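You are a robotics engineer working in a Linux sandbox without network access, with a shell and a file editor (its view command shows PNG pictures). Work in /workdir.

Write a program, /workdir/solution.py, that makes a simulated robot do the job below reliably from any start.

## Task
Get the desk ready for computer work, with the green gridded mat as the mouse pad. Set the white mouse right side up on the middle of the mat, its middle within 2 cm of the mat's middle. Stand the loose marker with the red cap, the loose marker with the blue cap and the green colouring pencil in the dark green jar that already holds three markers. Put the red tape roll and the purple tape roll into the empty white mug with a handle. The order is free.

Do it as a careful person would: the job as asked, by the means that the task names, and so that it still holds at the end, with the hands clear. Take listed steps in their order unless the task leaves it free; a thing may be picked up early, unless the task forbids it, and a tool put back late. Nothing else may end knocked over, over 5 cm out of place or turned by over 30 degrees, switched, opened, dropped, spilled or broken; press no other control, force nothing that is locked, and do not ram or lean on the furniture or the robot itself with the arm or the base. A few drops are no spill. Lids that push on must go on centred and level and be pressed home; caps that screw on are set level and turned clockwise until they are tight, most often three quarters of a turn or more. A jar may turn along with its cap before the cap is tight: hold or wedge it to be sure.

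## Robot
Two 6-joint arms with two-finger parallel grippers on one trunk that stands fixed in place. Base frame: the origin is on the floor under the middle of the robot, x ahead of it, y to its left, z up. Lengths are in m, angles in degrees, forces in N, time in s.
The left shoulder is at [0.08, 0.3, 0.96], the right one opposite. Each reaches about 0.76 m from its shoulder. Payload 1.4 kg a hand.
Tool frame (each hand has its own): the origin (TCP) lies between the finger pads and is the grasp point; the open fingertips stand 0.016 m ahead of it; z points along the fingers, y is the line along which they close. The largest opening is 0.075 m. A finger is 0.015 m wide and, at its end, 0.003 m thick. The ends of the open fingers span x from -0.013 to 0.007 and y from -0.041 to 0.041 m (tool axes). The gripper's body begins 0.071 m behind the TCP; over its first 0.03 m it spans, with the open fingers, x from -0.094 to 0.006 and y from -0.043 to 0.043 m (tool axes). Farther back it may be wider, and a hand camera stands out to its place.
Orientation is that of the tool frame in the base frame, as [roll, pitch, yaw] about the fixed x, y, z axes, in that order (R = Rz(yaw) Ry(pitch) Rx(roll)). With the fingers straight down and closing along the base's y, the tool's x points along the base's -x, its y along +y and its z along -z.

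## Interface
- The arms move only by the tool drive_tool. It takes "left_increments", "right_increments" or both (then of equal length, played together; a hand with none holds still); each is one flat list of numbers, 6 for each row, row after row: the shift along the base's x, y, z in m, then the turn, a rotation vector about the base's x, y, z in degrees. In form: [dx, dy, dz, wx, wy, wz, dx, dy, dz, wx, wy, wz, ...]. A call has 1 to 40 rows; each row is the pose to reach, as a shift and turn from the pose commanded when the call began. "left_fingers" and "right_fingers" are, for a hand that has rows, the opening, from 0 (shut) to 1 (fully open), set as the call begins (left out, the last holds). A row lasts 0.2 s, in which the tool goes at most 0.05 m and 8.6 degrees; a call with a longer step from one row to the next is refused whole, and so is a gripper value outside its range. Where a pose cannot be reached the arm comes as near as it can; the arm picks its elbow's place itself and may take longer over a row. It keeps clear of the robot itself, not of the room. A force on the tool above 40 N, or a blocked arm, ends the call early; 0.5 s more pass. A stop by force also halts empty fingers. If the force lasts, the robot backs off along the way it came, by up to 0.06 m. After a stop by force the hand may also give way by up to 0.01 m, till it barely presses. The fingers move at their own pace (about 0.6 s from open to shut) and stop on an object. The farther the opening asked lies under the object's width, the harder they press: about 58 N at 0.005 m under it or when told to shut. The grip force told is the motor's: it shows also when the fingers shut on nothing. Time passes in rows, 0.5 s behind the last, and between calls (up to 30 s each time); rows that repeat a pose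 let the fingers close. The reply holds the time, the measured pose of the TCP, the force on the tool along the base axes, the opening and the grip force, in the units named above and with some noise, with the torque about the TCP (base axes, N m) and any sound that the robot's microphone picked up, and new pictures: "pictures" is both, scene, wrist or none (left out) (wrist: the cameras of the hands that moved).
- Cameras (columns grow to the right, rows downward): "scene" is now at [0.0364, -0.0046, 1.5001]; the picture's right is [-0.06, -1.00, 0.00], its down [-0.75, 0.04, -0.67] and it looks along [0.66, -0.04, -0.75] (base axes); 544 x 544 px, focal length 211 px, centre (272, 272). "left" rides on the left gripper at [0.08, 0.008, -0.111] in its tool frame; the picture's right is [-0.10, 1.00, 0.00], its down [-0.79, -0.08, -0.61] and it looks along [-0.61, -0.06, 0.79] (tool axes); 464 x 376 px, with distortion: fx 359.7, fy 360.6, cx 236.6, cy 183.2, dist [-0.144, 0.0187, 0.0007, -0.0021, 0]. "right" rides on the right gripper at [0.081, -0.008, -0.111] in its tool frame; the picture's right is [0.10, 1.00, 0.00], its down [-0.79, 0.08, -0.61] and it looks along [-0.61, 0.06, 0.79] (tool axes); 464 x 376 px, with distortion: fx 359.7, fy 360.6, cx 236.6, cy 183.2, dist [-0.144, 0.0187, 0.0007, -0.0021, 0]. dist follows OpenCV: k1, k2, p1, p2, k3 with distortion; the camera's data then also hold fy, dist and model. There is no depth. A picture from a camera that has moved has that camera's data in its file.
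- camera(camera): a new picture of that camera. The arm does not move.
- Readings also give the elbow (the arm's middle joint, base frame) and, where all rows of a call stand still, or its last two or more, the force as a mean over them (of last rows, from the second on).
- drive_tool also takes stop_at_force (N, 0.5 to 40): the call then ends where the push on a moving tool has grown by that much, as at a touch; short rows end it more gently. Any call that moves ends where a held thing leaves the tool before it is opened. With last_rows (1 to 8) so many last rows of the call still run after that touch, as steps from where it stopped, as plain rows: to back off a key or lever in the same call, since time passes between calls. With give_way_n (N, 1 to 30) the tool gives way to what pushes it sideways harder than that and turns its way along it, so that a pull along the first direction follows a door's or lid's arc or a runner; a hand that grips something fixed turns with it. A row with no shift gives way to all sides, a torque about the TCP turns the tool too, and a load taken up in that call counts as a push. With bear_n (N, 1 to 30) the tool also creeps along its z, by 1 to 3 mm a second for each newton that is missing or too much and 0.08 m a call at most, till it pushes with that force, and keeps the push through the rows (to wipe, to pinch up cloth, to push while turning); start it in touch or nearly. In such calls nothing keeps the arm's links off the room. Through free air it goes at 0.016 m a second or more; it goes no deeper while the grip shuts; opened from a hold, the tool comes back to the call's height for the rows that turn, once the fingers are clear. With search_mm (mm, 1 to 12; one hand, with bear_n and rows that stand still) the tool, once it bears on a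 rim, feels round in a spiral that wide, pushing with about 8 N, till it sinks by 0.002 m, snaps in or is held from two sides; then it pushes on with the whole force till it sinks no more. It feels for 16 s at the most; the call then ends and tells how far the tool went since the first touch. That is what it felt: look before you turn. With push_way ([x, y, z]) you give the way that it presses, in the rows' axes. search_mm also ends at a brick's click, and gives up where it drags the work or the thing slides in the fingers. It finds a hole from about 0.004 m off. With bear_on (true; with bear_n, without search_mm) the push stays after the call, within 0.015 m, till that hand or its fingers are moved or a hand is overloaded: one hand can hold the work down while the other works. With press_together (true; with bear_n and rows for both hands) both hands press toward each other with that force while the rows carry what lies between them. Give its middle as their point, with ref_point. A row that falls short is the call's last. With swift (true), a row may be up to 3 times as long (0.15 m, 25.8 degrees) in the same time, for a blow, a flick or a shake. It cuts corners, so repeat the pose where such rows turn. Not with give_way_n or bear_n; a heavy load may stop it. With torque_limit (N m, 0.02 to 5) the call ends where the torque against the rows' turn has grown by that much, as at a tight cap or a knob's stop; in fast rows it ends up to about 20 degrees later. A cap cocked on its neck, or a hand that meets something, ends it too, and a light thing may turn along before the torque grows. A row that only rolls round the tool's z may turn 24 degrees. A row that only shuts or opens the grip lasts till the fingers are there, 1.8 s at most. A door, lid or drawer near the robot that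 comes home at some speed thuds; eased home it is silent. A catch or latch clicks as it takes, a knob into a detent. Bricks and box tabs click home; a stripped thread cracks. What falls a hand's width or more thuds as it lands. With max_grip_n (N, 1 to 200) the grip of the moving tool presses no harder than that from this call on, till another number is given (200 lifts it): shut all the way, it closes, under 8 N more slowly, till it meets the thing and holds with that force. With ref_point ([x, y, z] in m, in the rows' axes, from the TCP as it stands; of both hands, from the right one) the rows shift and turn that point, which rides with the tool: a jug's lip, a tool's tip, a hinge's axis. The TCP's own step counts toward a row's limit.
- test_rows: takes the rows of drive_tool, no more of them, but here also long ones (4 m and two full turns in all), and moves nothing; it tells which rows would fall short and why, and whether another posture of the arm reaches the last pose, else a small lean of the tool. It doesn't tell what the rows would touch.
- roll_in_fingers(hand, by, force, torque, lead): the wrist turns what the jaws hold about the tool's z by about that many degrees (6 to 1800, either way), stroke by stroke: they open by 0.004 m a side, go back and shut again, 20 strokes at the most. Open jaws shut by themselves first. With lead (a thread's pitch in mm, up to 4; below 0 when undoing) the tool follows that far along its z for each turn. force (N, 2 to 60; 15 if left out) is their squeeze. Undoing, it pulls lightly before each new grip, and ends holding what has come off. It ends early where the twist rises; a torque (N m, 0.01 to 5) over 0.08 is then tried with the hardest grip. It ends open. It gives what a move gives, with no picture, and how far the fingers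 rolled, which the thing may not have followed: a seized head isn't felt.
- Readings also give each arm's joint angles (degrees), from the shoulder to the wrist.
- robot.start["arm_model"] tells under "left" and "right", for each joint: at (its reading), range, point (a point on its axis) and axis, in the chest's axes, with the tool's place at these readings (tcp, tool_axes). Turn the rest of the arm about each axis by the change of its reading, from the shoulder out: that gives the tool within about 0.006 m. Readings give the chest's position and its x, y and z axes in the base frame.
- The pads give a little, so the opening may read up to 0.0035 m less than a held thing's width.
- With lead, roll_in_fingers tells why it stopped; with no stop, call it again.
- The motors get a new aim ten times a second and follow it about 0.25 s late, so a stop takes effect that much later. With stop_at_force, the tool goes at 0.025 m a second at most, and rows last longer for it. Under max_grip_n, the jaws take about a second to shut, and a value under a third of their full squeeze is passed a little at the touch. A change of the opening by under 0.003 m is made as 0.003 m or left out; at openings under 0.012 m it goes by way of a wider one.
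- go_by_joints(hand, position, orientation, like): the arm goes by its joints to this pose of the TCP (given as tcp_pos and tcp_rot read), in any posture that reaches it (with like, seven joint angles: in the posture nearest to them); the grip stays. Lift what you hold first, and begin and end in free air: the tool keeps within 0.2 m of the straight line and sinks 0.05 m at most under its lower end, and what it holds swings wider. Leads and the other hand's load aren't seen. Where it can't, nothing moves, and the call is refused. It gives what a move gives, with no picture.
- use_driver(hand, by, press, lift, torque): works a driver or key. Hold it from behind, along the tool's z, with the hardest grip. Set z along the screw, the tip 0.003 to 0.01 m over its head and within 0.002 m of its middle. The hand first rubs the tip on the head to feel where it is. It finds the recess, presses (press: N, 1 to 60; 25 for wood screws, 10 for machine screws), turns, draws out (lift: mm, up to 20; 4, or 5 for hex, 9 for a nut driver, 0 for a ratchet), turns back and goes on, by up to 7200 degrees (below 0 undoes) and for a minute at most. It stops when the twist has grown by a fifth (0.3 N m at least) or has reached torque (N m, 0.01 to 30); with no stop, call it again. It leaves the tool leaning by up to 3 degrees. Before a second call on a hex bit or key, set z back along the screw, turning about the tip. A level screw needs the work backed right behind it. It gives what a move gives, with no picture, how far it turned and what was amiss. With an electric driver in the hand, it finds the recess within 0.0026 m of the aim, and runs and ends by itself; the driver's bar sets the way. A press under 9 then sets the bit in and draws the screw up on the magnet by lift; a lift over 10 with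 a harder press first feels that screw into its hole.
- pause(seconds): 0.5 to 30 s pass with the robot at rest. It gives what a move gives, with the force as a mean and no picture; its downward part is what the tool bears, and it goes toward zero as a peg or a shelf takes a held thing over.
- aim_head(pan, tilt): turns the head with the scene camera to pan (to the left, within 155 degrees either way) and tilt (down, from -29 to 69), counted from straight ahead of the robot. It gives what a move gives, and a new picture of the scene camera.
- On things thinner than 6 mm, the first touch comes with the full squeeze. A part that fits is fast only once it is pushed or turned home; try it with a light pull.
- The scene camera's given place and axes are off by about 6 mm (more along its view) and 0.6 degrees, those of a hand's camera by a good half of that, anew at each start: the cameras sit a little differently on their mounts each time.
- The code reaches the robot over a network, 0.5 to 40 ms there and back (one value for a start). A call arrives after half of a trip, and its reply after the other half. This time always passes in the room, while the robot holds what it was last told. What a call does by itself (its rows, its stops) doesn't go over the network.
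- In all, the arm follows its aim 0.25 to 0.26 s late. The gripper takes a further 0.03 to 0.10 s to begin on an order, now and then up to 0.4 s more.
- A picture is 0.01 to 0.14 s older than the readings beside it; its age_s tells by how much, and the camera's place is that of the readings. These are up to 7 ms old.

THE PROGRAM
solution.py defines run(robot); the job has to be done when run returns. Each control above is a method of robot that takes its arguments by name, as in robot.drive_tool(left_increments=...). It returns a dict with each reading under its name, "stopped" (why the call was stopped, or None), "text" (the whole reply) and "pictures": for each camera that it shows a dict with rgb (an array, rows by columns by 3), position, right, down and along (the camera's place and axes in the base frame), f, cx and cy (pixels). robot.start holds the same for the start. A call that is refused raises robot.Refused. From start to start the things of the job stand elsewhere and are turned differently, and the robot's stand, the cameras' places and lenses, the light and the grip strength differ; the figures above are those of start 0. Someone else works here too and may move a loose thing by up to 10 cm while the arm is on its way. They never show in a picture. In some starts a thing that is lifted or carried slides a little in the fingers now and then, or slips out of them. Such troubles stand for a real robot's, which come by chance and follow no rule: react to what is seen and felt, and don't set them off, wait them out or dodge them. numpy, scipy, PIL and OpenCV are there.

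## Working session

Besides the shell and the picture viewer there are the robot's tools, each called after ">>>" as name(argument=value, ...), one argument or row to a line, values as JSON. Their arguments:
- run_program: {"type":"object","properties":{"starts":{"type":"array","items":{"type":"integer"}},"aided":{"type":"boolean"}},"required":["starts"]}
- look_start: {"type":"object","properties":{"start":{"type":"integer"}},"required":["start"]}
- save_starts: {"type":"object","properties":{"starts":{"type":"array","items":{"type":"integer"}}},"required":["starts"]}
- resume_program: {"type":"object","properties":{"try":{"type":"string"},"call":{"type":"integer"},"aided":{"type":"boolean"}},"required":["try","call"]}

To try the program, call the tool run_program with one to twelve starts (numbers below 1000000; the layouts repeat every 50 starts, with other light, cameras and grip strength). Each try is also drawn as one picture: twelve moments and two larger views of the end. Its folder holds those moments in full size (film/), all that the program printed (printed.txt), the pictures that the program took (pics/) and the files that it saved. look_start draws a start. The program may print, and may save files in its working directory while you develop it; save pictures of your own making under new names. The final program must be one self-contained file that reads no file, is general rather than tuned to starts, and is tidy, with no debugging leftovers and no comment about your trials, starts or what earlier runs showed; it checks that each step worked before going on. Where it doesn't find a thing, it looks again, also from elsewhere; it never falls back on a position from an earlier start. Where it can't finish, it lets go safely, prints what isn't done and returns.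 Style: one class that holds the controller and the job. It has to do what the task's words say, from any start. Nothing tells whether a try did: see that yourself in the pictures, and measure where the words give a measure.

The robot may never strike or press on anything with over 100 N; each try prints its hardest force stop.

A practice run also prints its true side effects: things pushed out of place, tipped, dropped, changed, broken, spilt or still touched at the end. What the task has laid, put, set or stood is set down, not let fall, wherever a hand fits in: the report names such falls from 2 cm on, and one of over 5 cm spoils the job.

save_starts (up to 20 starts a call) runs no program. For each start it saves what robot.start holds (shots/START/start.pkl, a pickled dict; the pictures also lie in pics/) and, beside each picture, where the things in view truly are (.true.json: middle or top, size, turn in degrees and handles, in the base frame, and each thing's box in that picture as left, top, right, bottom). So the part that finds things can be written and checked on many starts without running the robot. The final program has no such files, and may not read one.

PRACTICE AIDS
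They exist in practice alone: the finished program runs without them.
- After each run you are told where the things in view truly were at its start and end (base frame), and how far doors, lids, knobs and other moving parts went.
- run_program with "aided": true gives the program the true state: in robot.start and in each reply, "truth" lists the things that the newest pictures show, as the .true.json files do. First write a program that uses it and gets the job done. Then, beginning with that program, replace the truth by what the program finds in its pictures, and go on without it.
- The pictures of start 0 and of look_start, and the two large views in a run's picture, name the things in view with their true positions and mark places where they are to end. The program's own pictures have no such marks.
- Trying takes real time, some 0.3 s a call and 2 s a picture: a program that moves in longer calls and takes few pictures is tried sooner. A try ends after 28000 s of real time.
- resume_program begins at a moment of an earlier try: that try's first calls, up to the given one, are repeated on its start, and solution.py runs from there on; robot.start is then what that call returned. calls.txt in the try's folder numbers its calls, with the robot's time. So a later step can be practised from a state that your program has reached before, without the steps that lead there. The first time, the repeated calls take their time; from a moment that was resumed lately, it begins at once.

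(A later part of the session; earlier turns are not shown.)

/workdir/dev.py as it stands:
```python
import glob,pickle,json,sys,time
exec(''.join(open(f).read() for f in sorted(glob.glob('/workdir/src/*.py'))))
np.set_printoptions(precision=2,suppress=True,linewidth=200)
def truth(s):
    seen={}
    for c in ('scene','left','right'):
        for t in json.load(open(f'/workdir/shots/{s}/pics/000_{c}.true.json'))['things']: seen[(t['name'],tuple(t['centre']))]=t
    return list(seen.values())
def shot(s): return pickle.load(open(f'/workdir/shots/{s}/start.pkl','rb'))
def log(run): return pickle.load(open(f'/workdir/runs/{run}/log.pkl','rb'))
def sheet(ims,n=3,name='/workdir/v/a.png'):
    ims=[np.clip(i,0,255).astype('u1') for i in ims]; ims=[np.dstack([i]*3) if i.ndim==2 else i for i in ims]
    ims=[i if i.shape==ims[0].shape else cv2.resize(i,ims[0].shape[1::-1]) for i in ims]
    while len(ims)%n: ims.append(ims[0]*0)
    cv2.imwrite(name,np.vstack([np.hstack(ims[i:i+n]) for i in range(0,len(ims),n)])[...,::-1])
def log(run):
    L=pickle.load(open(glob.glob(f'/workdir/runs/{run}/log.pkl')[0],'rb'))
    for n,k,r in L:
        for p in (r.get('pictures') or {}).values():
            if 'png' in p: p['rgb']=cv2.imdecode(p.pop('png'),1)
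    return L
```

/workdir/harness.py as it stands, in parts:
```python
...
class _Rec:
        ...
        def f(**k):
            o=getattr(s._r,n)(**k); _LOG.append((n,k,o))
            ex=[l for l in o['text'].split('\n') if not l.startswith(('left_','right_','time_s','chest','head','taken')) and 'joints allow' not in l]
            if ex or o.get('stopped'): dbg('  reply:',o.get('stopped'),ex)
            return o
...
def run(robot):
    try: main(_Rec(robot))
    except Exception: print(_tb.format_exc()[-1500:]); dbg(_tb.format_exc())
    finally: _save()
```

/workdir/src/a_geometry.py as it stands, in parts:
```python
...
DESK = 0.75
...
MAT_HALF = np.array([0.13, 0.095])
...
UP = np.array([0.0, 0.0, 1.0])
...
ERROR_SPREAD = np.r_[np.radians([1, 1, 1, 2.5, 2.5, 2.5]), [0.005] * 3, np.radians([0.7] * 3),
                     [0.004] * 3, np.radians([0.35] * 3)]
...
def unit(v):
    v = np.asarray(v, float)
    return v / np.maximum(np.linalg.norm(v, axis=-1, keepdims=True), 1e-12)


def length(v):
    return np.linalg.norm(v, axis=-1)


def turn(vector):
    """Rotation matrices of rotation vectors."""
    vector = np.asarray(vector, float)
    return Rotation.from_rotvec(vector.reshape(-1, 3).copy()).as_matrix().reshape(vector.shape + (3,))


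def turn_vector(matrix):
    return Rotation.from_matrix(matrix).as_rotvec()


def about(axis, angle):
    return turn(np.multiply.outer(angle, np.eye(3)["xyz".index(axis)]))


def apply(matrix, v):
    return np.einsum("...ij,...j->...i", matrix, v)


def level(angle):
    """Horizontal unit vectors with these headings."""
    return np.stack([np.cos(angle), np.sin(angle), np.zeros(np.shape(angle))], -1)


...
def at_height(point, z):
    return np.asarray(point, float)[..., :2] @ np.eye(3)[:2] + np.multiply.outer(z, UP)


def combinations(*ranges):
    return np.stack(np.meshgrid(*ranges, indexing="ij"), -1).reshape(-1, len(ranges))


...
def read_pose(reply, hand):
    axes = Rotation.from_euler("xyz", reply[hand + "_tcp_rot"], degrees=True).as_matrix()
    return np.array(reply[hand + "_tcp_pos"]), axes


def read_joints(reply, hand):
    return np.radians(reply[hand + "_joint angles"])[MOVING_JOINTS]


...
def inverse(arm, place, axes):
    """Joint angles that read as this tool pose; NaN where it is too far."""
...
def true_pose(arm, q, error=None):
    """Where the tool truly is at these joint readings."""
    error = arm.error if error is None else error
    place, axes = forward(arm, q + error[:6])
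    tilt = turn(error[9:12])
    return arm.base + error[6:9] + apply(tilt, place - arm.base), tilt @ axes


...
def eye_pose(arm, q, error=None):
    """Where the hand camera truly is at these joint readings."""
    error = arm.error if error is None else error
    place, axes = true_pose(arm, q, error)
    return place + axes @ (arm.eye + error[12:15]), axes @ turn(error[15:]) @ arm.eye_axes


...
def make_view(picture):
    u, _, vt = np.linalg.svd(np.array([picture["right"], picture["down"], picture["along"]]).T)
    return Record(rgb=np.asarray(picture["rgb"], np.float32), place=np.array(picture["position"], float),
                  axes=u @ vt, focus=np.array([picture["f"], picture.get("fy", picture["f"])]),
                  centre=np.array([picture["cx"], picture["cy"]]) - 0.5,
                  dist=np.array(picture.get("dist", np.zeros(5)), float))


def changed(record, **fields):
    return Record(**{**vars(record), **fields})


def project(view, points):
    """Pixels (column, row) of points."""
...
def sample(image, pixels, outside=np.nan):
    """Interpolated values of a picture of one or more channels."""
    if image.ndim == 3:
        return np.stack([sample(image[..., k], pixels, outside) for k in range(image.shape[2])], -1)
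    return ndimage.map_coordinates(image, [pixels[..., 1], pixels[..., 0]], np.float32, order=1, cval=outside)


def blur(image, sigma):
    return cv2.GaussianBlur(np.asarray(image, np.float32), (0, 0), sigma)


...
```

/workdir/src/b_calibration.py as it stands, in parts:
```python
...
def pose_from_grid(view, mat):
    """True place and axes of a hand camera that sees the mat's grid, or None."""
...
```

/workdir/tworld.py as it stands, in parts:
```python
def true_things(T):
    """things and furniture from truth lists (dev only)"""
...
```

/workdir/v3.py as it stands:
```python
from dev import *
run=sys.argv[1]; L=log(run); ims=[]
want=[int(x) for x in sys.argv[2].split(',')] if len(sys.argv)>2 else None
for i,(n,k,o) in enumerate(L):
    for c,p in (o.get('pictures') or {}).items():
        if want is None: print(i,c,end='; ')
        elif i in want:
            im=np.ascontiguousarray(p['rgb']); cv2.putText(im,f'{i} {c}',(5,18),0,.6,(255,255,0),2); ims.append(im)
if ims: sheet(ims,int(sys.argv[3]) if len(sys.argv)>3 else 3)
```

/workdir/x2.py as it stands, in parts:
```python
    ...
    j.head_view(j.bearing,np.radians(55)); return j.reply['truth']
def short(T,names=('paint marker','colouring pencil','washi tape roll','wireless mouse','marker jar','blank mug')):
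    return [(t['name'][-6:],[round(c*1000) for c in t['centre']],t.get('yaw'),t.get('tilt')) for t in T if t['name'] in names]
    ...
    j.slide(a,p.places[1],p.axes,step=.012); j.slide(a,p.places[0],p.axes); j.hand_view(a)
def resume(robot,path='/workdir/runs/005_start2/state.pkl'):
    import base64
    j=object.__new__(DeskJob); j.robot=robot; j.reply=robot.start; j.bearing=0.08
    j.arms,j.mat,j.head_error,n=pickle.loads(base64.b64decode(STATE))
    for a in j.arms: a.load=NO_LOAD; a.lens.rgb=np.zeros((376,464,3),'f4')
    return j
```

View /workdir/v/a.png

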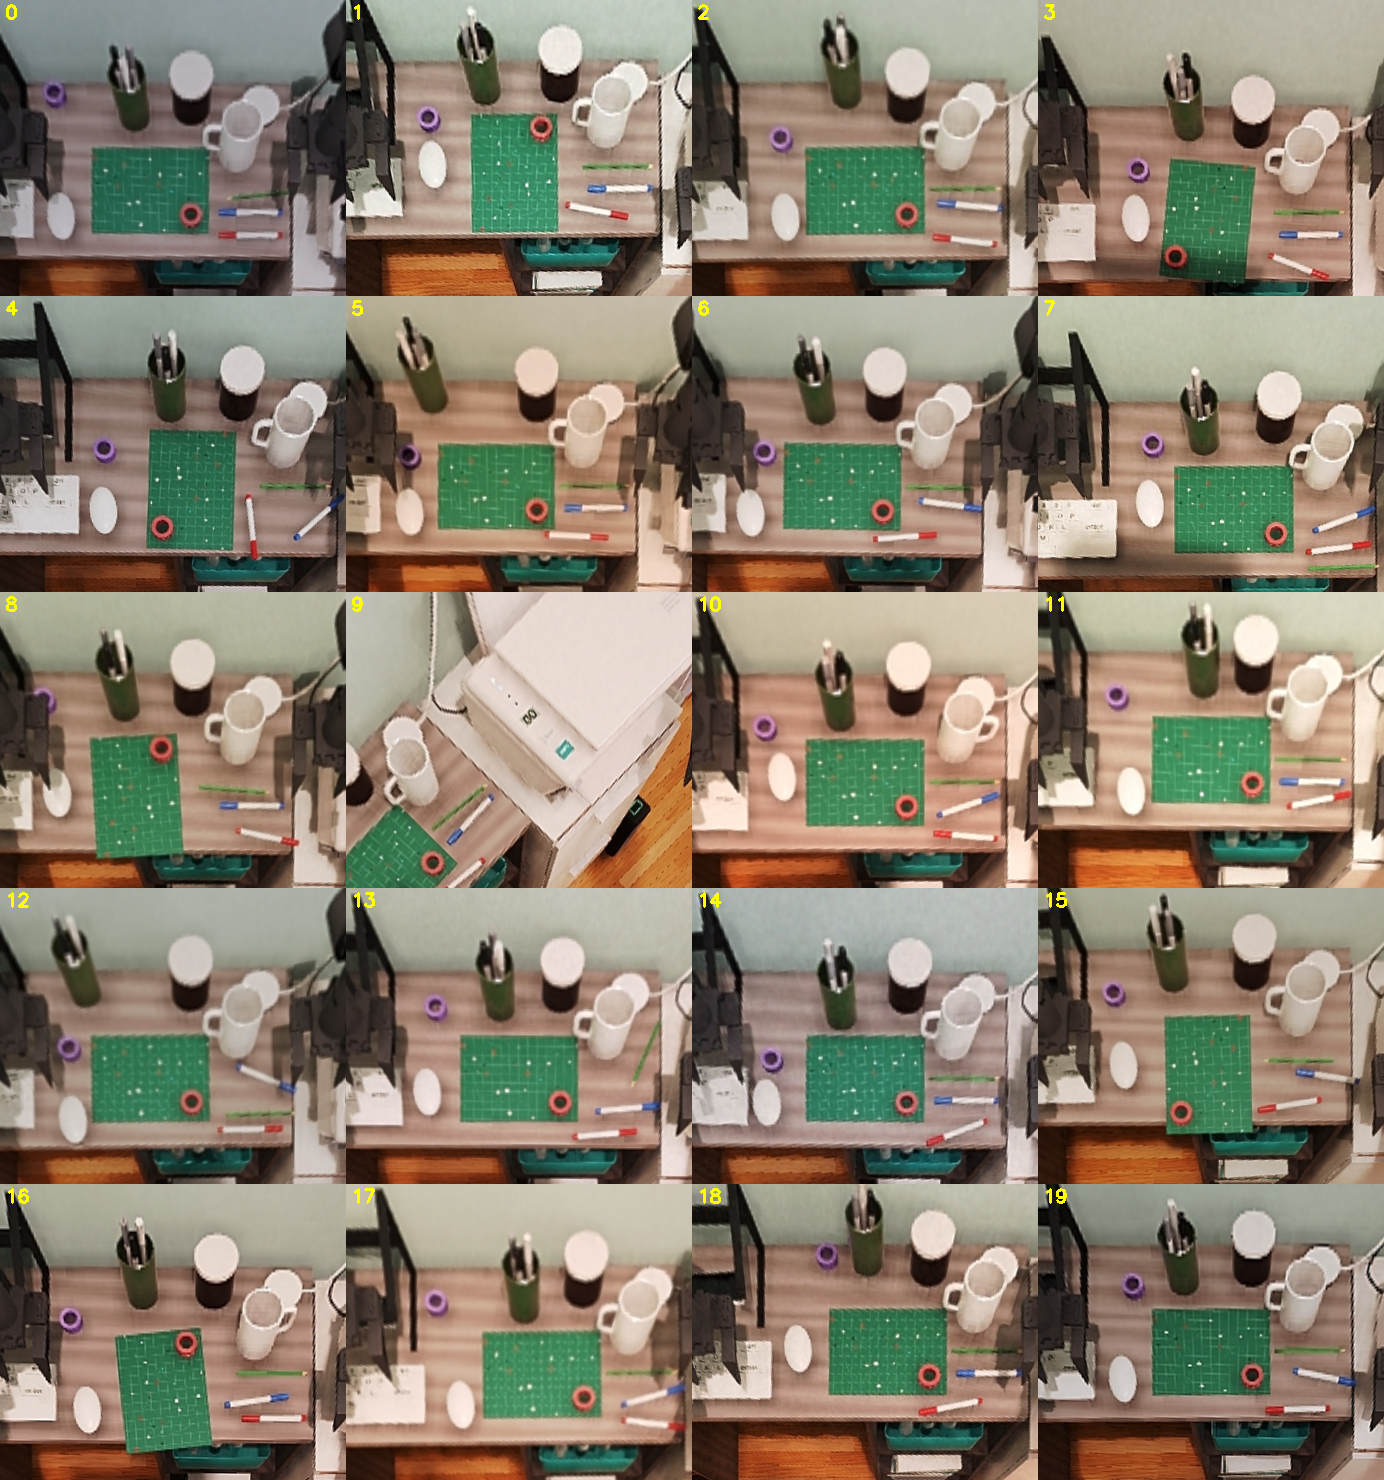

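```bash
cd /workdir && cat > cs2.py <<'E'
from dev import *
exec(open('tworld.py').read())
V=pickle.load(open('V.pkl','rb')); C={}
def add(k,v,P,ref): C.setdefault(k,[]).append(np.log(np.median(sample(v.rgb,project(v,np.atleast_2d(P))),0)+6)-ref)
for s,v in V.items():
    T=truth(s); th=true_things(T); mt=[t for t in T if t['name']=='craft mat'][0]; R=about('z',np.radians(mt['yaw'])+np.pi/2)
    g=combinations(np.arange(-.17,.17,.004),np.arange(-.14,.14,.004)); out=(np.abs(g)-MAT_HALF).max(1)
    P=np.array(mt['centre'])+at_height(g,0)@R.T
    ref=np.log(np.median(sample(v.rgb,project(v,P[(out>.008)&(out<.035)])),0)+6); C.setdefault('ref',[]).append(ref)
    add('mat',v,P[out<-.01],ref)
    for n,t in th.items():
        if n=='mouse' and s not in(9,): add(n,v,t.place+.01*UP,ref)
        if n=='mug': c=t.place-t.axes[:,0]*.0185; add(n,v,c-unit(at_height(c,0))*.04-.02*UP,ref)
        if n=='jar' and s!=9: c=t.place; add(n,v,c-unit(at_height(c,0))*.036-.0*UP,ref)
        if n=='pencil': add(n,v,t.place+np.linspace(-.05,.05,30)[:,None]*t.axes[:,0],ref)
        if n in('r0','r1'):
            add('x',v,t.place+.0075*UP+.0185*level(np.arange(20)*.314),ref); x=C['x'].pop(); C.setdefault('purple' if x[2]>x[0] else 'redroll',[]).append(x)
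        if n in('m0','m1'):
            add('body',v,t.place+np.linspace(-.015,.015,30)[:,None]*t.axes[:,0],ref); e=[]
            for sg in(1,-1): add('x',v,t.place+sg*np.linspace(.035,.06,30)[:,None]*t.axes[:,0],ref); e.append(C['x'].pop())
            k=np.argmin([x[1] for x in e]); x=e[k]; C.setdefault('blue' if x[2]>x[0] else 'red',[]).append(x); C.setdefault('capend',[]).append(np.ones(3)*k)
    key=[t for t in T if t['name']=='keyboard enter key'][0]['centre']
    if s!=9:
        o=np.array(key)-[.437,.34,0]; o[2]=0
        add('wall',v,o+[.8,-.12,DESK],ref); add('candle',v,o+[.66,-.045,DESK+.08],ref); add('candlebody',v,o+[.62,-.045,DESK+.03],ref); add('bin',v,o+[.315,-.08,DESK]+np.linspace(-.05,.05,20)[:,None]*[0,1,0],ref); add('floor',v,o+[.28,.22,DESK],ref)
for k,x in C.items():
    if not len(x): continue
    x=np.array(x); f=np.c_[x[:,0]-x[:,1],x[:,2]-x[:,1],x.mean(1)]
    print(f'{k:10}',len(x),'r-g',np.percentile(f[:,0],[3,50,97]),'b-g',np.percentile(f[:,1],[3,50,97]),'lum',np.percentile(f[:,2],[3,50,97]))
E
python3 cs2.py; python3 v3.py 006_start2 56,83,93,98,100,110,114,130,134,158,162,181
```

```text
ref        36 r-g [-0.43 -0.16  0.17] b-g [-0.37 -0.29 -0.13] lum [4.38 4.66 4.93]
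mat        36 r-g [-0.9  -0.55 -0.3 ] b-g [-0.17 -0.04 -0.03] lum [-0.4  -0.13  0.  ]
mouse      35 r-g [-0.12  0.2   0.44] b-g [0.13 0.26 0.32] lum [0.39 0.74 0.94]
body       72 r-g [-0.11  0.21  0.46] b-g [0.11 0.26 0.33] lum [0.49 0.79 1.02]
red        36 r-g [0.83 1.15 1.64] b-g [0.09 0.24 0.33] lum [-0.47 -0.05  0.3 ]
capend     72 r-g [0. 0. 0.] b-g [0. 0. 0.] lum [0. 0. 0.]
jar        35 r-g [-0.39  0.05  0.21] b-g [-0.34 -0.24 -0.16] lum [-1.04 -0.69 -0.56]
blue       36 r-g [-0.46 -0.04  0.13] b-g [0.5  0.69 0.88] lum [-0.28  0.17  0.41]
pencil     36 r-g [-0.42  0.01  0.2 ] b-g [-0.43 -0.22 -0.05] lum [-0.49 -0.1   0.24]
redroll    41 r-g [0.46 0.76 1.09] b-g [0.13 0.24 0.61] lum [-0.05  0.31  0.57]
mug        36 r-g [-0.08  0.27  0.51] b-g [0.08 0.21 0.27] lum [0.25 0.54 0.68]
purple     31 r-g [0.11 0.45 0.58] b-g [0.46 0.59 0.67] lum [-0.2   0.32  0.59]
wall       35 r-g [-0.19  0.14  0.37] b-g [0.07 0.21 0.27] lum [0.24 0.53 0.69]
candle     35 r-g [-0.12  0.21  0.45] b-g [0.12 0.26 0.33] lum [0.48 0.73 0.92]
candlebody 35 r-g [0.28 0.62 0.8 ] b-g [0.03 0.13 0.19] lum [-1.81 -1.51 -1.33]
bin        35 r-g [-0.98 -0.6  -0.12] b-g [0.1  0.21 0.24] lum [-1.15 -0.74 -0.52]
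floor      35 r-g [0.36 0.8  1.23] b-g [-0.61 -0.39 -0.26] lum [-1.05 -0.21  0.09]
```

View /workdir/v/a.png

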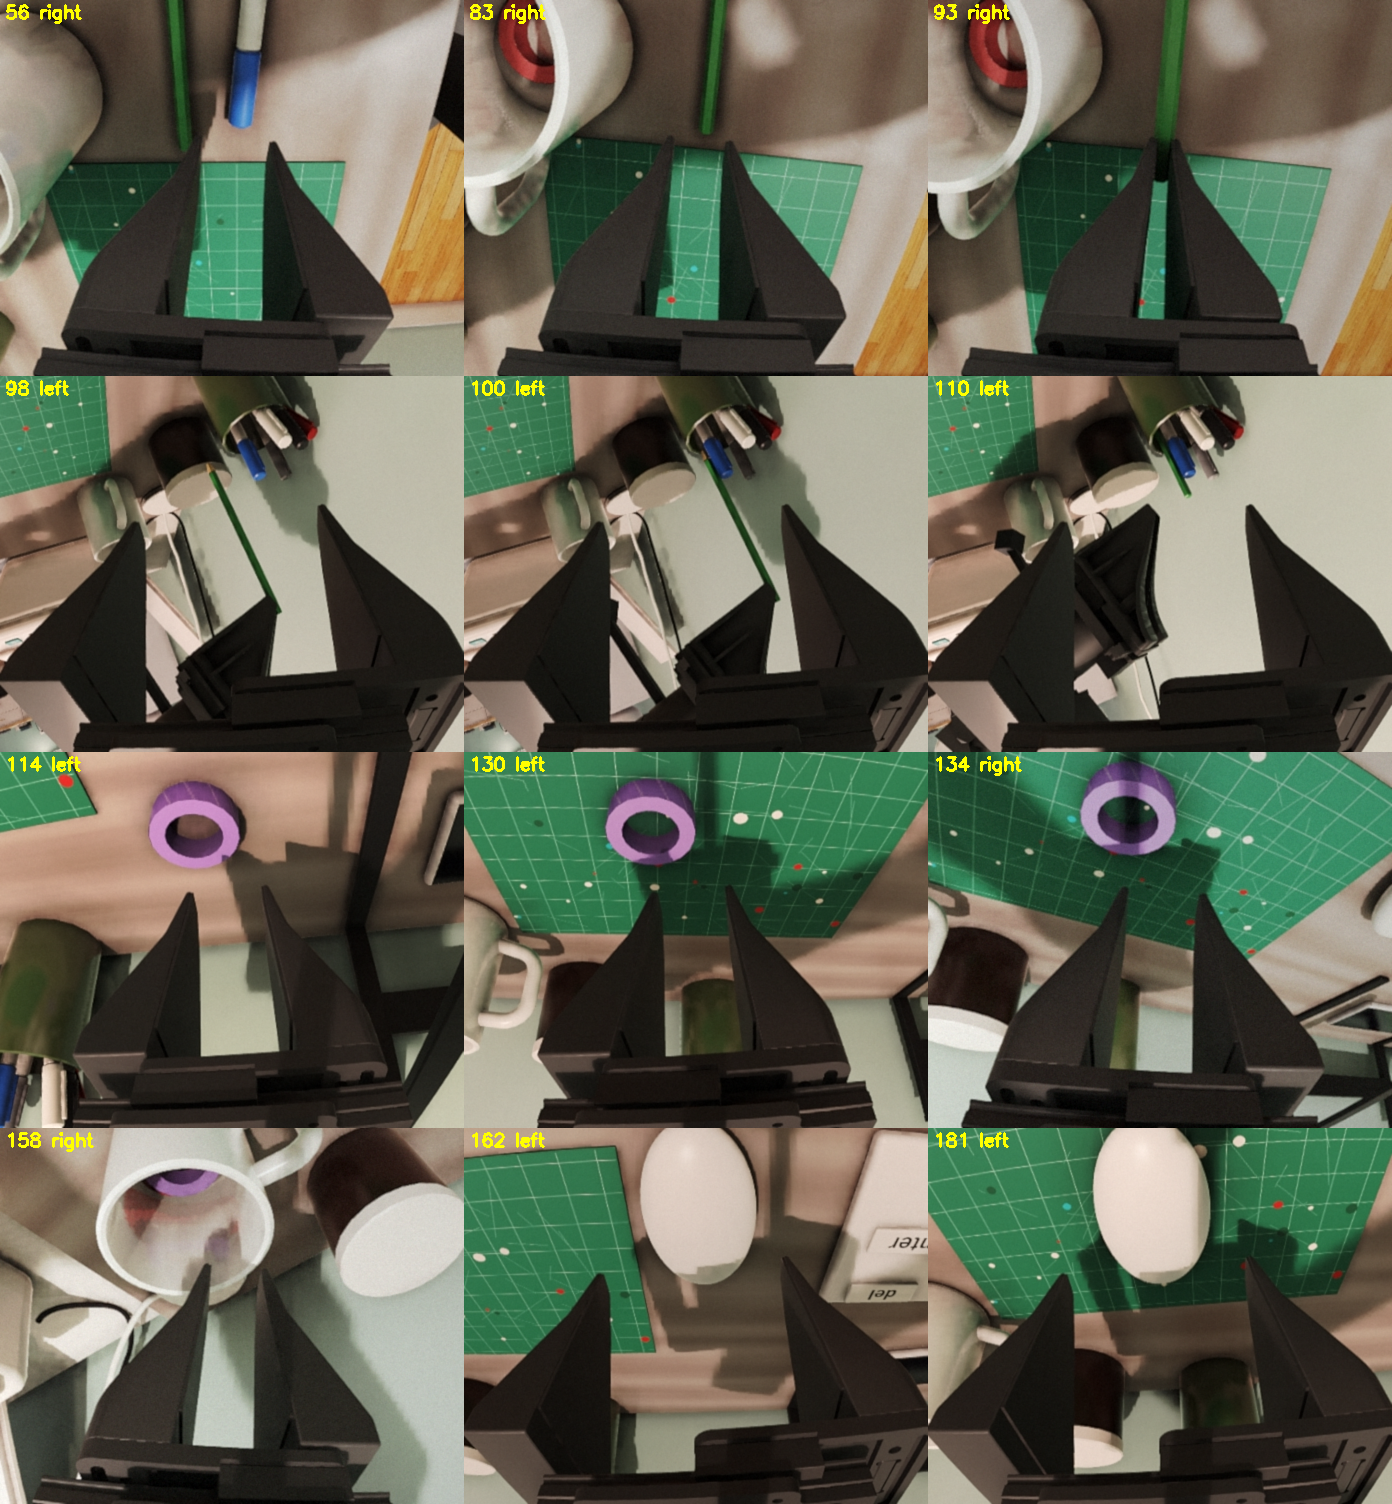

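```bash
cd /workdir && sed -i "s/np.radians(mt\['yaw'\])+np.pi\/2/np.radians(mt['yaw'])/" cs2.py && python3 cs2.py; cat > cs3.py <<'E'
from dev import *
L=log('006_start2')
for i,c,pts in [(56,'right',dict(desklit=(380,120),desksh=(300,30),pencil=(178,60),blue=(244,80),bluehi=(240,112),body=(250,20),mug=(40,90),mat=(230,250),matsh=(120,200))),(83,'right',dict(desklit=(420,200),desksh=(350,60),pencil=(248,80),mug=(130,40),roll=(50,60))),(3,'right',dict(roll=(175,75),rollside=(240,50),desk=(300,130),floor=(380,150))),(36,'right',dict(cap=(240,110),capsh=(235,175),body=(245,40),desk=(285,60),desksh=(180,60))),(98,'left',dict(pencil=(240,160),wall=(400,100),jar=(230,15),blue=(250,80),red=(310,50),desk=(140,30))),(41,'left',dict(jar=(150,35),plug=(193,113),cap=(295,170),body=(245,142))),(114,'left',dict(top=(160,85),side=(195,38),desk=(80,110),desksh=(290,150),jar=(50,220))),(134,'right',dict(top=(160,70),topsh=(200,95),side=(190,22))),(162,'left',dict(mouse=(235,80),desk=(325,40),desksh=(300,200),mat=(60,100)))]:
    im=blur(L[i][2]['pictures'][c]['rgb'],1.); o=[]
    for k,(x,y) in pts.items():
        p=np.log(im[y,x]+6); o.append(f'{k} {p[0]-p[1]:.2f},{p[2]-p[1]:.2f},{p.mean():.1f}')
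    print(i,c,' | '.join(o))
E
python3 cs3.py
```

```text
ref        36 r-g [0.15 0.21 0.27] b-g [-0.19 -0.13 -0.04] lum [4.79 4.95 5.18]
mat        36 r-g [-1.03 -0.99 -0.9 ] b-g [-0.26 -0.24 -0.2 ] lum [-0.59 -0.52 -0.44]
mouse      35 r-g [-0.2  -0.16 -0.12] b-g [0.03 0.09 0.14] lum [0.26 0.42 0.54]
body       72 r-g [-0.19 -0.16 -0.1 ] b-g [0.03 0.09 0.14] lum [0.28 0.47 0.59]
red        36 r-g [0.63 0.86 1.17] b-g [-0.    0.07  0.13] lum [-0.59 -0.39 -0.1 ]
capend     72 r-g [0. 0. 0.] b-g [0. 0. 0.] lum [0. 0. 0.]
jar        35 r-g [-0.47 -0.3  -0.16] b-g [-0.48 -0.4  -0.34] lum [-1.18 -1.02 -0.85]
blue       36 r-g [-0.56 -0.44 -0.26] b-g [0.38 0.53 0.71] lum [-0.55 -0.11  0.02]
pencil     36 r-g [-0.6  -0.36 -0.18] b-g [-0.59 -0.38 -0.24] lum [-0.72 -0.41 -0.18]
redroll    36 r-g [0.31 0.41 0.53] b-g [0.03 0.07 0.1 ] lum [-0.12 -0.04  0.07]
mug        36 r-g [-0.16 -0.11 -0.09] b-g [0.02 0.04 0.08] lum [0.12 0.19 0.34]
purple     36 r-g [0.02 0.09 0.14] b-g [0.34 0.43 0.48] lum [-0.46  0.04  0.27]
wall       35 r-g [-0.25 -0.23 -0.16] b-g [0.02 0.03 0.08] lum [0.13 0.19 0.29]
candle     35 r-g [-0.2  -0.16 -0.11] b-g [0.02 0.09 0.14] lum [0.31 0.41 0.5 ]
candlebody 35 r-g [0.17 0.23 0.28] b-g [-0.12 -0.05  0.05] lum [-1.96 -1.82 -1.7 ]
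bin        35 r-g [-1.19 -0.99 -0.49] b-g [0.01 0.04 0.06] lum [-1.42 -1.04 -0.9 ]
floor      35 r-g [0.27 0.42 0.68] b-g [-0.8  -0.56 -0.42] lum [-1.39 -0.53 -0.25]
56 right desklit 0.04,-0.05,5.3 | desksh 0.17,-0.18,4.7 | pencil -0.71,-0.75,4.1 | blue -0.54,0.62,4.2 | bluehi -0.58,0.38,4.9 | body 0.01,-0.11,5.1 | mug 0.09,-0.08,5.0 | mat -0.70,-0.28,4.8 | matsh -0.74,-0.39,3.7
83 right desklit 0.05,-0.06,5.2 | desksh 0.17,-0.20,4.6 | pencil -0.65,-0.75,4.2 | mug 0.02,-0.04,5.3 | roll 1.07,-0.09,4.2
3 right roll 1.07,-0.07,4.2 | rollside 1.01,-0.03,4.3 | desk 0.08,-0.10,5.1 | floor 0.34,-0.75,4.8
36 right cap 1.66,-0.07,3.9 | capsh 1.28,0.00,2.7 | body 0.00,-0.07,5.2 | desk 0.06,-0.06,5.2 | desksh 0.16,-0.20,4.5
98 left pencil -0.50,-0.70,3.7 | wall 0.02,-0.09,5.2 | jar 0.04,-0.51,3.9 | blue -0.46,0.63,4.0 | red 1.30,-0.13,3.4 | desk 0.24,-0.15,5.0
41 left jar 0.04,-0.52,4.0 | plug 1.53,-0.18,3.7 | cap 1.29,-0.12,3.6 | body 0.05,-0.17,5.0
114 left top 0.34,0.31,5.2 | side 0.55,0.55,4.6 | desk 0.26,-0.19,5.0 | desksh 0.15,-0.21,4.1 | jar 0.04,-0.51,4.0
134 right top 0.14,0.18,5.2 | topsh 0.31,0.49,4.6 | side 0.38,0.57,4.6
162 left mouse 0.08,-0.06,5.3 | desk 0.24,-0.23,4.5 | desksh 0.17,-0.22,4.4 | mat -0.73,-0.37,4.5
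```

```bash
cd /workdir && cat > sag.py <<'E'
from dev import *
arms,mat,he,n=pickle.load(open('runs/005_start2/state.pkl','rb'))
S={'left':[],'right':[]}; P={'left':[],'right':[]}
for run in('005_start2','006_start2'):
    L=log(run); last={}
    for i,(n,k,o) in enumerate(L):
        last.update(o)
        for a in arms:
            if a.hand in (o.get('pictures') or {}) and i>0:
                q=read_joints(last,a.hand); v=make_view(o['pictures'][a.hand]); p,R=eye_pose(a,q)
                try: s=pose_from_grid(changed(v,place=p,axes=R),mat)
                except Exception: s=None
                if s is not None and length(s[0]-p)<.012: S[a.hand].append((q,*s,run[:3],i))
        if run[:3]=='006' and i in (37,39,49,64,66,76,94,96,106,13,16,142,148,154):
            a=arms[1]; q=read_joints(last,'right'); p,R=true_pose(a,q); nm='washi tape roll' if i in(13,16,142,148,154) else 'colouring pencil' if i>90 else 'paint marker'
            c=min([t for t in o['truth'] if t['name']==nm],key=lambda t:length(np.array(t['centre'])-p-R@([.06,0,.02] if nm[0]!='w' else [0,-.016,.015])))
            P['right'].append((q,np.array(c['centre']),0 if i<20 else 1 if i<50 else 2 if i<80 else 3 if i<110 else 4))
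pickle.dump((S,P),open('sag.pkl','wb'))
E
python3 sag.py; cat > sag2.py <<'E'
from dev import *
arms,mat,he,n=pickle.load(open('runs/005_start2/state.pkl','rb')); S,P=pickle.load(open('sag.pkl','rb'))
def tq(a,q):
    lean=np.pi-q[...,1:4].sum(-1); fore=q[...,1]+q[...,2]-a.crook
    t4=1.6*np.sin(lean); t3=5.1*np.sin(fore)+t4; t2=8.5*np.sin(q[...,1])+t3
    return np.stack([0*t2,t2,t3,t4,0*t2,0*t2],-1)
for a in arms:
  for use,name in((0,'none'),(1,'sag'),(2,'sag+probe')):
    if use==2 and not P[a.hand]: continue
    q,pl,ax=(np.array([s[k] for s in S[a.hand]]) for k in range(3))
    def model(x,q): return q+tq(a,q)*np.r_[0,x[18:21],0,0]*.003*(use>0)
    def probe(x):
        Q=np.array([p[0] for p in P[a.hand]]); C=np.array([p[1] for p in P[a.hand]])+[mat[0]-.48,mat[1]-.04,0]; G=np.array([p[2] for p in P[a.hand]])
        p,R=true_pose(a,model(x,Q),x[:18]*ERROR_SPREAD); loc=apply(R.transpose(0,2,1),C-p)
        return loc-np.array([loc[G==g].mean(0) for g in G])
    def f(x,raw=False):
        p,R=eye_pose(a,model(x,q),x[:18]*ERROR_SPREAD); tw=turn_vector(R@ax.transpose(0,2,1)); d=(p-pl+(R-ax)@[0,0,.2])
        if raw: return d,tw
        g=np.c_[d/.0006,tw/.002].ravel(); g=g/(1+(g/2.5)**2)**.35
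        return np.r_[g,x,(probe(x).ravel()/.001 if use==2 else [])]
    r=least_squares(f,np.zeros(21)); x=r.x; d,tw=f(x,True); sd=np.sqrt(np.diag(np.linalg.inv(r.jac.T@r.jac)))
    print(a.hand,name,len(q),'cost',round(r.cost,1),'med',np.median(length(d))*1000,'c',x[18:]*3,'+-',sd[18:]*3,'off',np.degrees(x[:6]*ERROR_SPREAD[:6]), 'probe rms',probe(x).std(0)*1000 if P[a.hand] else '')
print(mat)
E
python3 sag2.py
```

```text
left none 26 cost 121.7 med 1.7686797394648932 c [0. 0. 0.] +- [3. 3. 3.] off [-0.33  0.6   0.69 -1.17 -1.69  0.47] probe rms 
left sag 26 cost 101.8 med 1.31329675109763 c [ 0.66 -4.73  9.67] +- [0.27 0.7  1.37] off [-0.33  0.28  1.76 -1.05 -1.71  0.45] probe rms 
right none 16 cost 59.7 med 1.478080686543539 c [0. 0. 0.] +- [3. 3. 3.] off [ 0.1   0.16  0.2  -1.62  1.03 -0.18] probe rms [1.85 1.44 0.51]
right sag 16 cost 57.1 med 1.4357695783693445 c [0.56 0.91 3.02] +- [0.4  1.34 1.6 ] off [ 0.13 -0.39 -0.01 -1.49  1.09 -0.14] probe rms [1.12 1.32 0.4 ]
right sag+probe 16 cost 72.2 med 1.4556472096866457 c [0.87 1.05 3.77] +- [0.32 1.09 1.37] off [ 0.21 -0.64  0.02 -1.38  1.1  -0.03] probe rms [0.85 0.97 0.43]
[0.48 0.04 1.57]
```

```bash
cd /workdir && cat >> sag2.py <<'E'
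for a in arms:
    for s in S[a.hand]:
        p,R=eye_pose(a,s[0]); tw=turn_vector(R@s[2].T); d=(p-s[1]+(R-s[2])@[0,0,.2])
        print(a.hand,s[3],s[4],'d',(d*1000).round(1),'cam',((p-s[1])*1000).round(1),'tw',np.degrees(tw).round(2),'q',np.degrees(s[0]).round(0))
print(mat*1000)
E
python3 sag2.py | tail -43
```

```text
left 005 15 d [-0.6 -3.2 -1.3] cam [ 0.2 -3.5 -1. ] tw [ 0.07 -0.14 -0.38] q [  17.   12.  123.   18.   73. -106.]
left 005 17 d [-1.9 -0.5 -1.2] cam [-2.4 -0.3 -1.2] tw [-0.07 -0.22 -0.  ] q [ 32.  55.  42.  77.  89. -74.]
left 005 19 d [0.2 0.3 1. ] cam [1.  1.2 1.1] tw [-0.24  0.22 -0.1 ] q [ 64.  29. 106.  41. 140. -55.]
left 005 21 d [0.7 3.5 1.1] cam [1.8 2.7 1.9] tw [0.17 0.42 0.16] q [ 58.  48.  62.  82. 124.  -8.]
left 005 23 d [-1.  -0.3 -0.1] cam [-0.7 -0.3 -0. ] tw [-0.    0.1   0.09] q [ 2. 60. 54. 70. 45. 66.]
left 005 25 d [0.4 0.1 0. ] cam [0.4 0.1 0. ] tw [ 0.03 -0.02 -0.05] q [  1.  29. 122.   1.  32.  76.]
left 005 27 d [-0.   0.5 -0.7] cam [-0.4  0.2 -1.5] tw [ 0.03 -0.31  0.11] q [ 47.  50.  53.  68. 110. 100.]
left 005 29 d [ 1.3 -0.1  0.8] cam [1.2 0.1 0.7] tw [-0.08 -0.04 -0.02] q [ 23.   4. 151. -25.  76. 103.]
left 006 41 d [-1.3 -4.2 -1.8] cam [-0.8 -3.9 -2.1] tw [-0.01 -0.33 -0.29] q [ 13.  21.  98.  11.  75. -83.]
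left 006 43 d [-1.  -4.3 -1.7] cam [-0.5 -4.  -2. ] tw [-0.01 -0.3  -0.29] q [ 13.  21.  98.  11.  75. -83.]
left 006 48 d [-1.  -4.5 -1.8] cam [-0.1 -4.2 -2. ] tw [-0.   -0.19 -0.37] q [ 13.  21.  98.  11.  75. -83.]
left 006 51 d [-1.1 -4.2 -1.1] cam [-0.5 -3.9 -1.3] tw [ 0.01 -0.27 -0.3 ] q [ 13.  21.  98.  11.  75. -83.]
left 006 53 d [-1.1 -5.2 -1.2] cam [-0.1 -4.8 -1.5] tw [-0.02 -0.23 -0.42] q [ 13.  21.  98.  11.  75. -83.]
left 006 68 d [-1.1 -4.8 -1.2] cam [-0.7 -4.4 -1.7] tw [-0.07 -0.35 -0.27] q [ 13.  21.  98.  11.  75. -83.]
left 006 70 d [-1.3 -4.6 -1.5] cam [-1.  -4.3 -2.2] tw [-0.1  -0.36 -0.25] q [ 13.  21.  98.  11.  75. -83.]
left 006 75 d [-1.  -4.5 -1.8] cam [-0.6 -4.3 -2. ] tw [ 0.01 -0.27 -0.24] q [ 13.  22.  98.  11.  75. -83.]
left 006 78 d [-0.8 -4.3 -1.3] cam [-0.5 -4.  -1.8] tw [-0.06 -0.36 -0.24] q [ 13.  22.  98.  11.  75. -83.]
left 006 80 d [-0.7 -4.4 -1.3] cam [-0.4 -4.2 -1.5] tw [ 0.01 -0.31 -0.22] q [ 13.  22.  98.  11.  75. -83.]
left 006 98 d [ 0.1 -3.2 -2.6] cam [ 0.2 -3.1 -2.9] tw [-0.02 -0.25 -0.1 ] q [  6.  29.  74.  43.  64. -62.]
left 006 100 d [ 0.2 -3.4 -2.5] cam [ 0.4 -3.3 -2.6] tw [ 0.04 -0.17 -0.11] q [  6.  29.  74.  43.  64. -62.]
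left 006 105 d [-0.6 -3.2 -2. ] cam [-0.6 -3.  -2.7] tw [-0.06 -0.42 -0.11] q [  6.  29.  74.  43.  64. -62.]
left 006 110 d [-0.5 -2.7 -2.2] cam [-0.5 -2.7 -2.3] tw [ 0.05 -0.22 -0.06] q [  6.  29.  74.  43.  64. -62.]
left 006 130 d [-0.4 -1.   1.2] cam [-0.9 -0.6  0.5] tw [-0.09 -0.25 -0.08] q [ 37.  43.  79.  44. 105.  44.]
left 006 162 d [ 0.7 -0.9 -0.1] cam [ 0.6 -0.5 -0.3] tw [ 0.14 -0.05 -0.26] q [ 16.  25. 109.  32.  96.  19.]
left 006 169 d [ 0.9 -1.3  0.4] cam [ 0.5 -0.9 -0.2] tw [ 0.2 -0.2 -0.3] q [ 15.  25. 110.  32.  96.  19.]
left 006 181 d [-0.9 -1.5  1.8] cam [-1.3 -0.9  1.1] tw [-0.09 -0.25 -0.17] q [33. 51. 64. 53. 99. 31.]
right 005 32 d [-2.   2.6  0.5] cam [-2.3  2.8  1.1] tw [-0.02 -0.28  0.1 ] q [  28.   57.   43.   77.   66. -109.]
right 005 34 d [-0.1  0.1 -0.6] cam [ 0.7 -0.1 -0.5] tw [0.04 0.2  0.09] q [  53.   18.  135.  -20.  118. -101.]
right 005 36 d [ 0.6 -1.1 -1.5] cam [-0.4 -1.4 -1.5] tw [ 0.05 -0.14 -0.31] q [ 42.  63.  31.  81.  96. -67.]
right 005 38 d [ 0.2 -1.1  0.5] cam [ 0.9 -1.   1.2] tw [-0.13  0.27  0.08] q [ 61.  67.  32.  84. 130.  -5.]
right 005 40 d [-0.  -0.2  0.4] cam [-0.2  0.3  0.6] tw [-0.1   0.04 -0.17] q [  9.  34. 110.  20.  34.  70.]
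right 005 42 d [-1.5  2.  -0.7] cam [-1.1  1.8 -0.6] tw [0.03 0.11 0.1 ] q [13. 48. 75. 55. 44. 74.]
right 005 44 d [0.5 0.9 0.1] cam [ 0.4  1.  -0.2] tw [ 0.07 -0.11 -0.08] q [ 55.  47.  55.  68. 110.  84.]
right 005 46 d [ 0.4 -0.2  0.3] cam [ 0.3 -0.5  0.1] tw [ 0.07 -0.06  0.05] q [ 21.  19. 129.  -7.  58.  91.]
right 006 3 d [-1.7  1.2 -1.3] cam [-1.   1.4 -1.2] tw [-0.09  0.19  0.11] q [ 31.  36.  90.  47.  69. -67.]
right 006 12 d [ 0.2  0.2 -0.2] cam [-0.1  0.  -0.3] tw [ 0.03  0.   -0.14] q [ 31.  37.  89.  48.  69. -67.]
right 006 56 d [ 0.  -1.5  0.3] cam [-0.5 -0.8  0.7] tw [-0.24 -0.03 -0.23] q [ 29.  50.  69.  64.  92. -55.]
right 006 63 d [-1.6  0.3 -0.4] cam [-0.7  0.6 -0.2] tw [-0.12  0.23  0.1 ] q [ 29.  51.  69.  65.  92. -55.]
right 006 83 d [-0.6 -2.4  0.2] cam [-0.8 -1.5  0.5] tw [-0.26  0.05 -0.24] q [ 33.  66.  43.  78. 102. -56.]
right 006 93 d [-1.5  0.3  0.9] cam [-2.1  0.8  1.1] tw [-0.16 -0.17 -0.03] q [ 33.  65.  43.  78. 102. -56.]
right 006 134 d [ 0.1 -0.4  0. ] cam [-0.2 -0.1 -0.2] tw [-0.06 -0.11 -0.1 ] q [41. 51. 66. 46. 95. 21.]
right 006 141 d [-0.7  0.3  0.8] cam [-0.9  0.3  0.6] tw [-0.05 -0.12  0.06] q [41. 51. 66. 46. 95. 21.]
[ 477.45   39.82 1569.74]
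```

```bash
cd /workdir && cat > sag3.py <<'E'
from dev import *
arms,mat,he,n=pickle.load(open('runs/005_start2/state.pkl','rb')); S,P=pickle.load(open('sag.pkl','rb'))
lag={}
for a in arms:
    cmd=None
    for run in('005_start2','006_start2'):
        L=log(run)
        if cmd is None: cmd=read_pose(L[0][2],a.hand)
        sl=np.zeros(6); last={}; pq=None
        for i,(n,k,o) in enumerate(L[:48] if run[:3]=='005' else L):
            last.update(o); r=k.get(a.hand+'_increments')
            if r: cmd=(cmd[0]+r[-6:-3],turn(np.radians(r[-3:]))@cmd[1])
            q=read_joints(last,a.hand)
            if pq is not None: sl=np.clip(sl+(q-pq)/np.radians(.15),-1,1)
            pq=q; lag[a.hand,run[:3],i]=(inverse(a,*cmd)-q,sl)
def tq(a,q):
    lean=np.pi-q[...,1:4].sum(-1); fore=q[...,1]+q[...,2]-a.crook
    t4=1.6*np.sin(lean); t3=5.1*np.sin(fore)+t4; t2=8.5*np.sin(q[...,1])+t3
    return np.stack([0*t2,t2,t3,t4,0*t2,0*t2],-1)
for a in arms:
  SS=[s for s in S[a.hand] if not(s[3]=='006' and s[4] in(43,48,51,53,68,70,75,78,100,105,110))]
  for mode in('none','sag','lag','slack','lag+sag','slack+sag'):
    q,pl,ax=(np.array([s[k] for s in SS]) for k in range(3)); LG=np.array([lag[a.hand,s[3],s[4]] for s in SS])
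    D=np.clip(LG[:,0]/np.radians(.12),-1,1) if 'lag' in mode else LG[:,1] if 'slack' in mode else 0*q
    def f(x,raw=False):
        p,R=eye_pose(a,q+tq(a,q)*np.r_[0,x[18:21],0,0]*.002*('sag' in mode)+D*np.radians(.15)*x[21:],x[:18]*ERROR_SPREAD); tw=turn_vector(R@ax.transpose(0,2,1)); d=(p-pl+(R-ax)@[0,0,.2])
        if raw: return d,tw
        g=np.c_[d/.0006,tw/.002].ravel(); g=g/(1+(g/2.5)**2)**.35
        return np.r_[g,x]
    r=least_squares(f,np.zeros(27)); x=r.x; d,tw=f(x,True)
    print(a.hand,mode,len(q),'cost',round(r.cost,1),'rms',d.std(0)*1000,'c',x[18:21]*2,'play',x[21:]*.15)
E
python3 sag3.py
```

```text
left none 15 cost 78.7 rms [0.63 1.37 1.45] c [0. 0. 0.] play [0. 0. 0. 0. 0. 0.]
left sag 15 cost 75.7 rms [0.63 1.27 1.38] c [ 0.13 -0.82  3.67] play [0. 0. 0. 0. 0. 0.]
left lag 15 cost 62.2 rms [0.49 1.1  1.04] c [-0.  0.  0.] play [-0.1  -0.11  0.06  0.08 -0.02 -0.13]
left slack 15 cost 55.4 rms [0.51 0.84 1.15] c [-0.  0.  0.] play [-0.15 -0.11  0.05  0.06 -0.05 -0.08]
left lag+sag 15 cost 59.2 rms [0.57 1.02 1.08] c [0.3  0.7  3.04] play [-0.09 -0.12  0.11  0.1  -0.04 -0.12]
left slack+sag 15 cost 53.7 rms [0.55 0.79 1.22] c [0.34 0.18 2.04] play [-0.14 -0.11  0.07  0.06 -0.06 -0.07]
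right none 16 cost 59.7 rms [0.73 1.1  0.62] c [0. 0. 0.] play [0. 0. 0. 0. 0. 0.]
right sag 16 cost 57.7 rms [0.73 1.05 0.6 ] c [0.45 0.88 2.15] play [0. 0. 0. 0. 0. 0.]
right lag 16 cost 35.7 rms [0.41 0.58 0.51] c [-0.  0.  0.] play [-0.15 -0.04 -0.02 -0.04 -0.07 -0.02]
right slack 16 cost 40.6 rms [0.38 0.76 0.55] c [ 0. -0. -0.] play [-0.14 -0.03 -0.02  0.   -0.06 -0.03]
right lag+sag 16 cost 31.0 rms [0.44 0.49 0.41] c [0.73 1.42 2.43] play [-0.16 -0.06 -0.02 -0.02 -0.08 -0.02]
right slack+sag 16 cost 36.2 rms [0.38 0.68 0.45] c [0.79 1.06 2.62] play [-0.14 -0.06 -0.02 -0.01 -0.06 -0.04]
```

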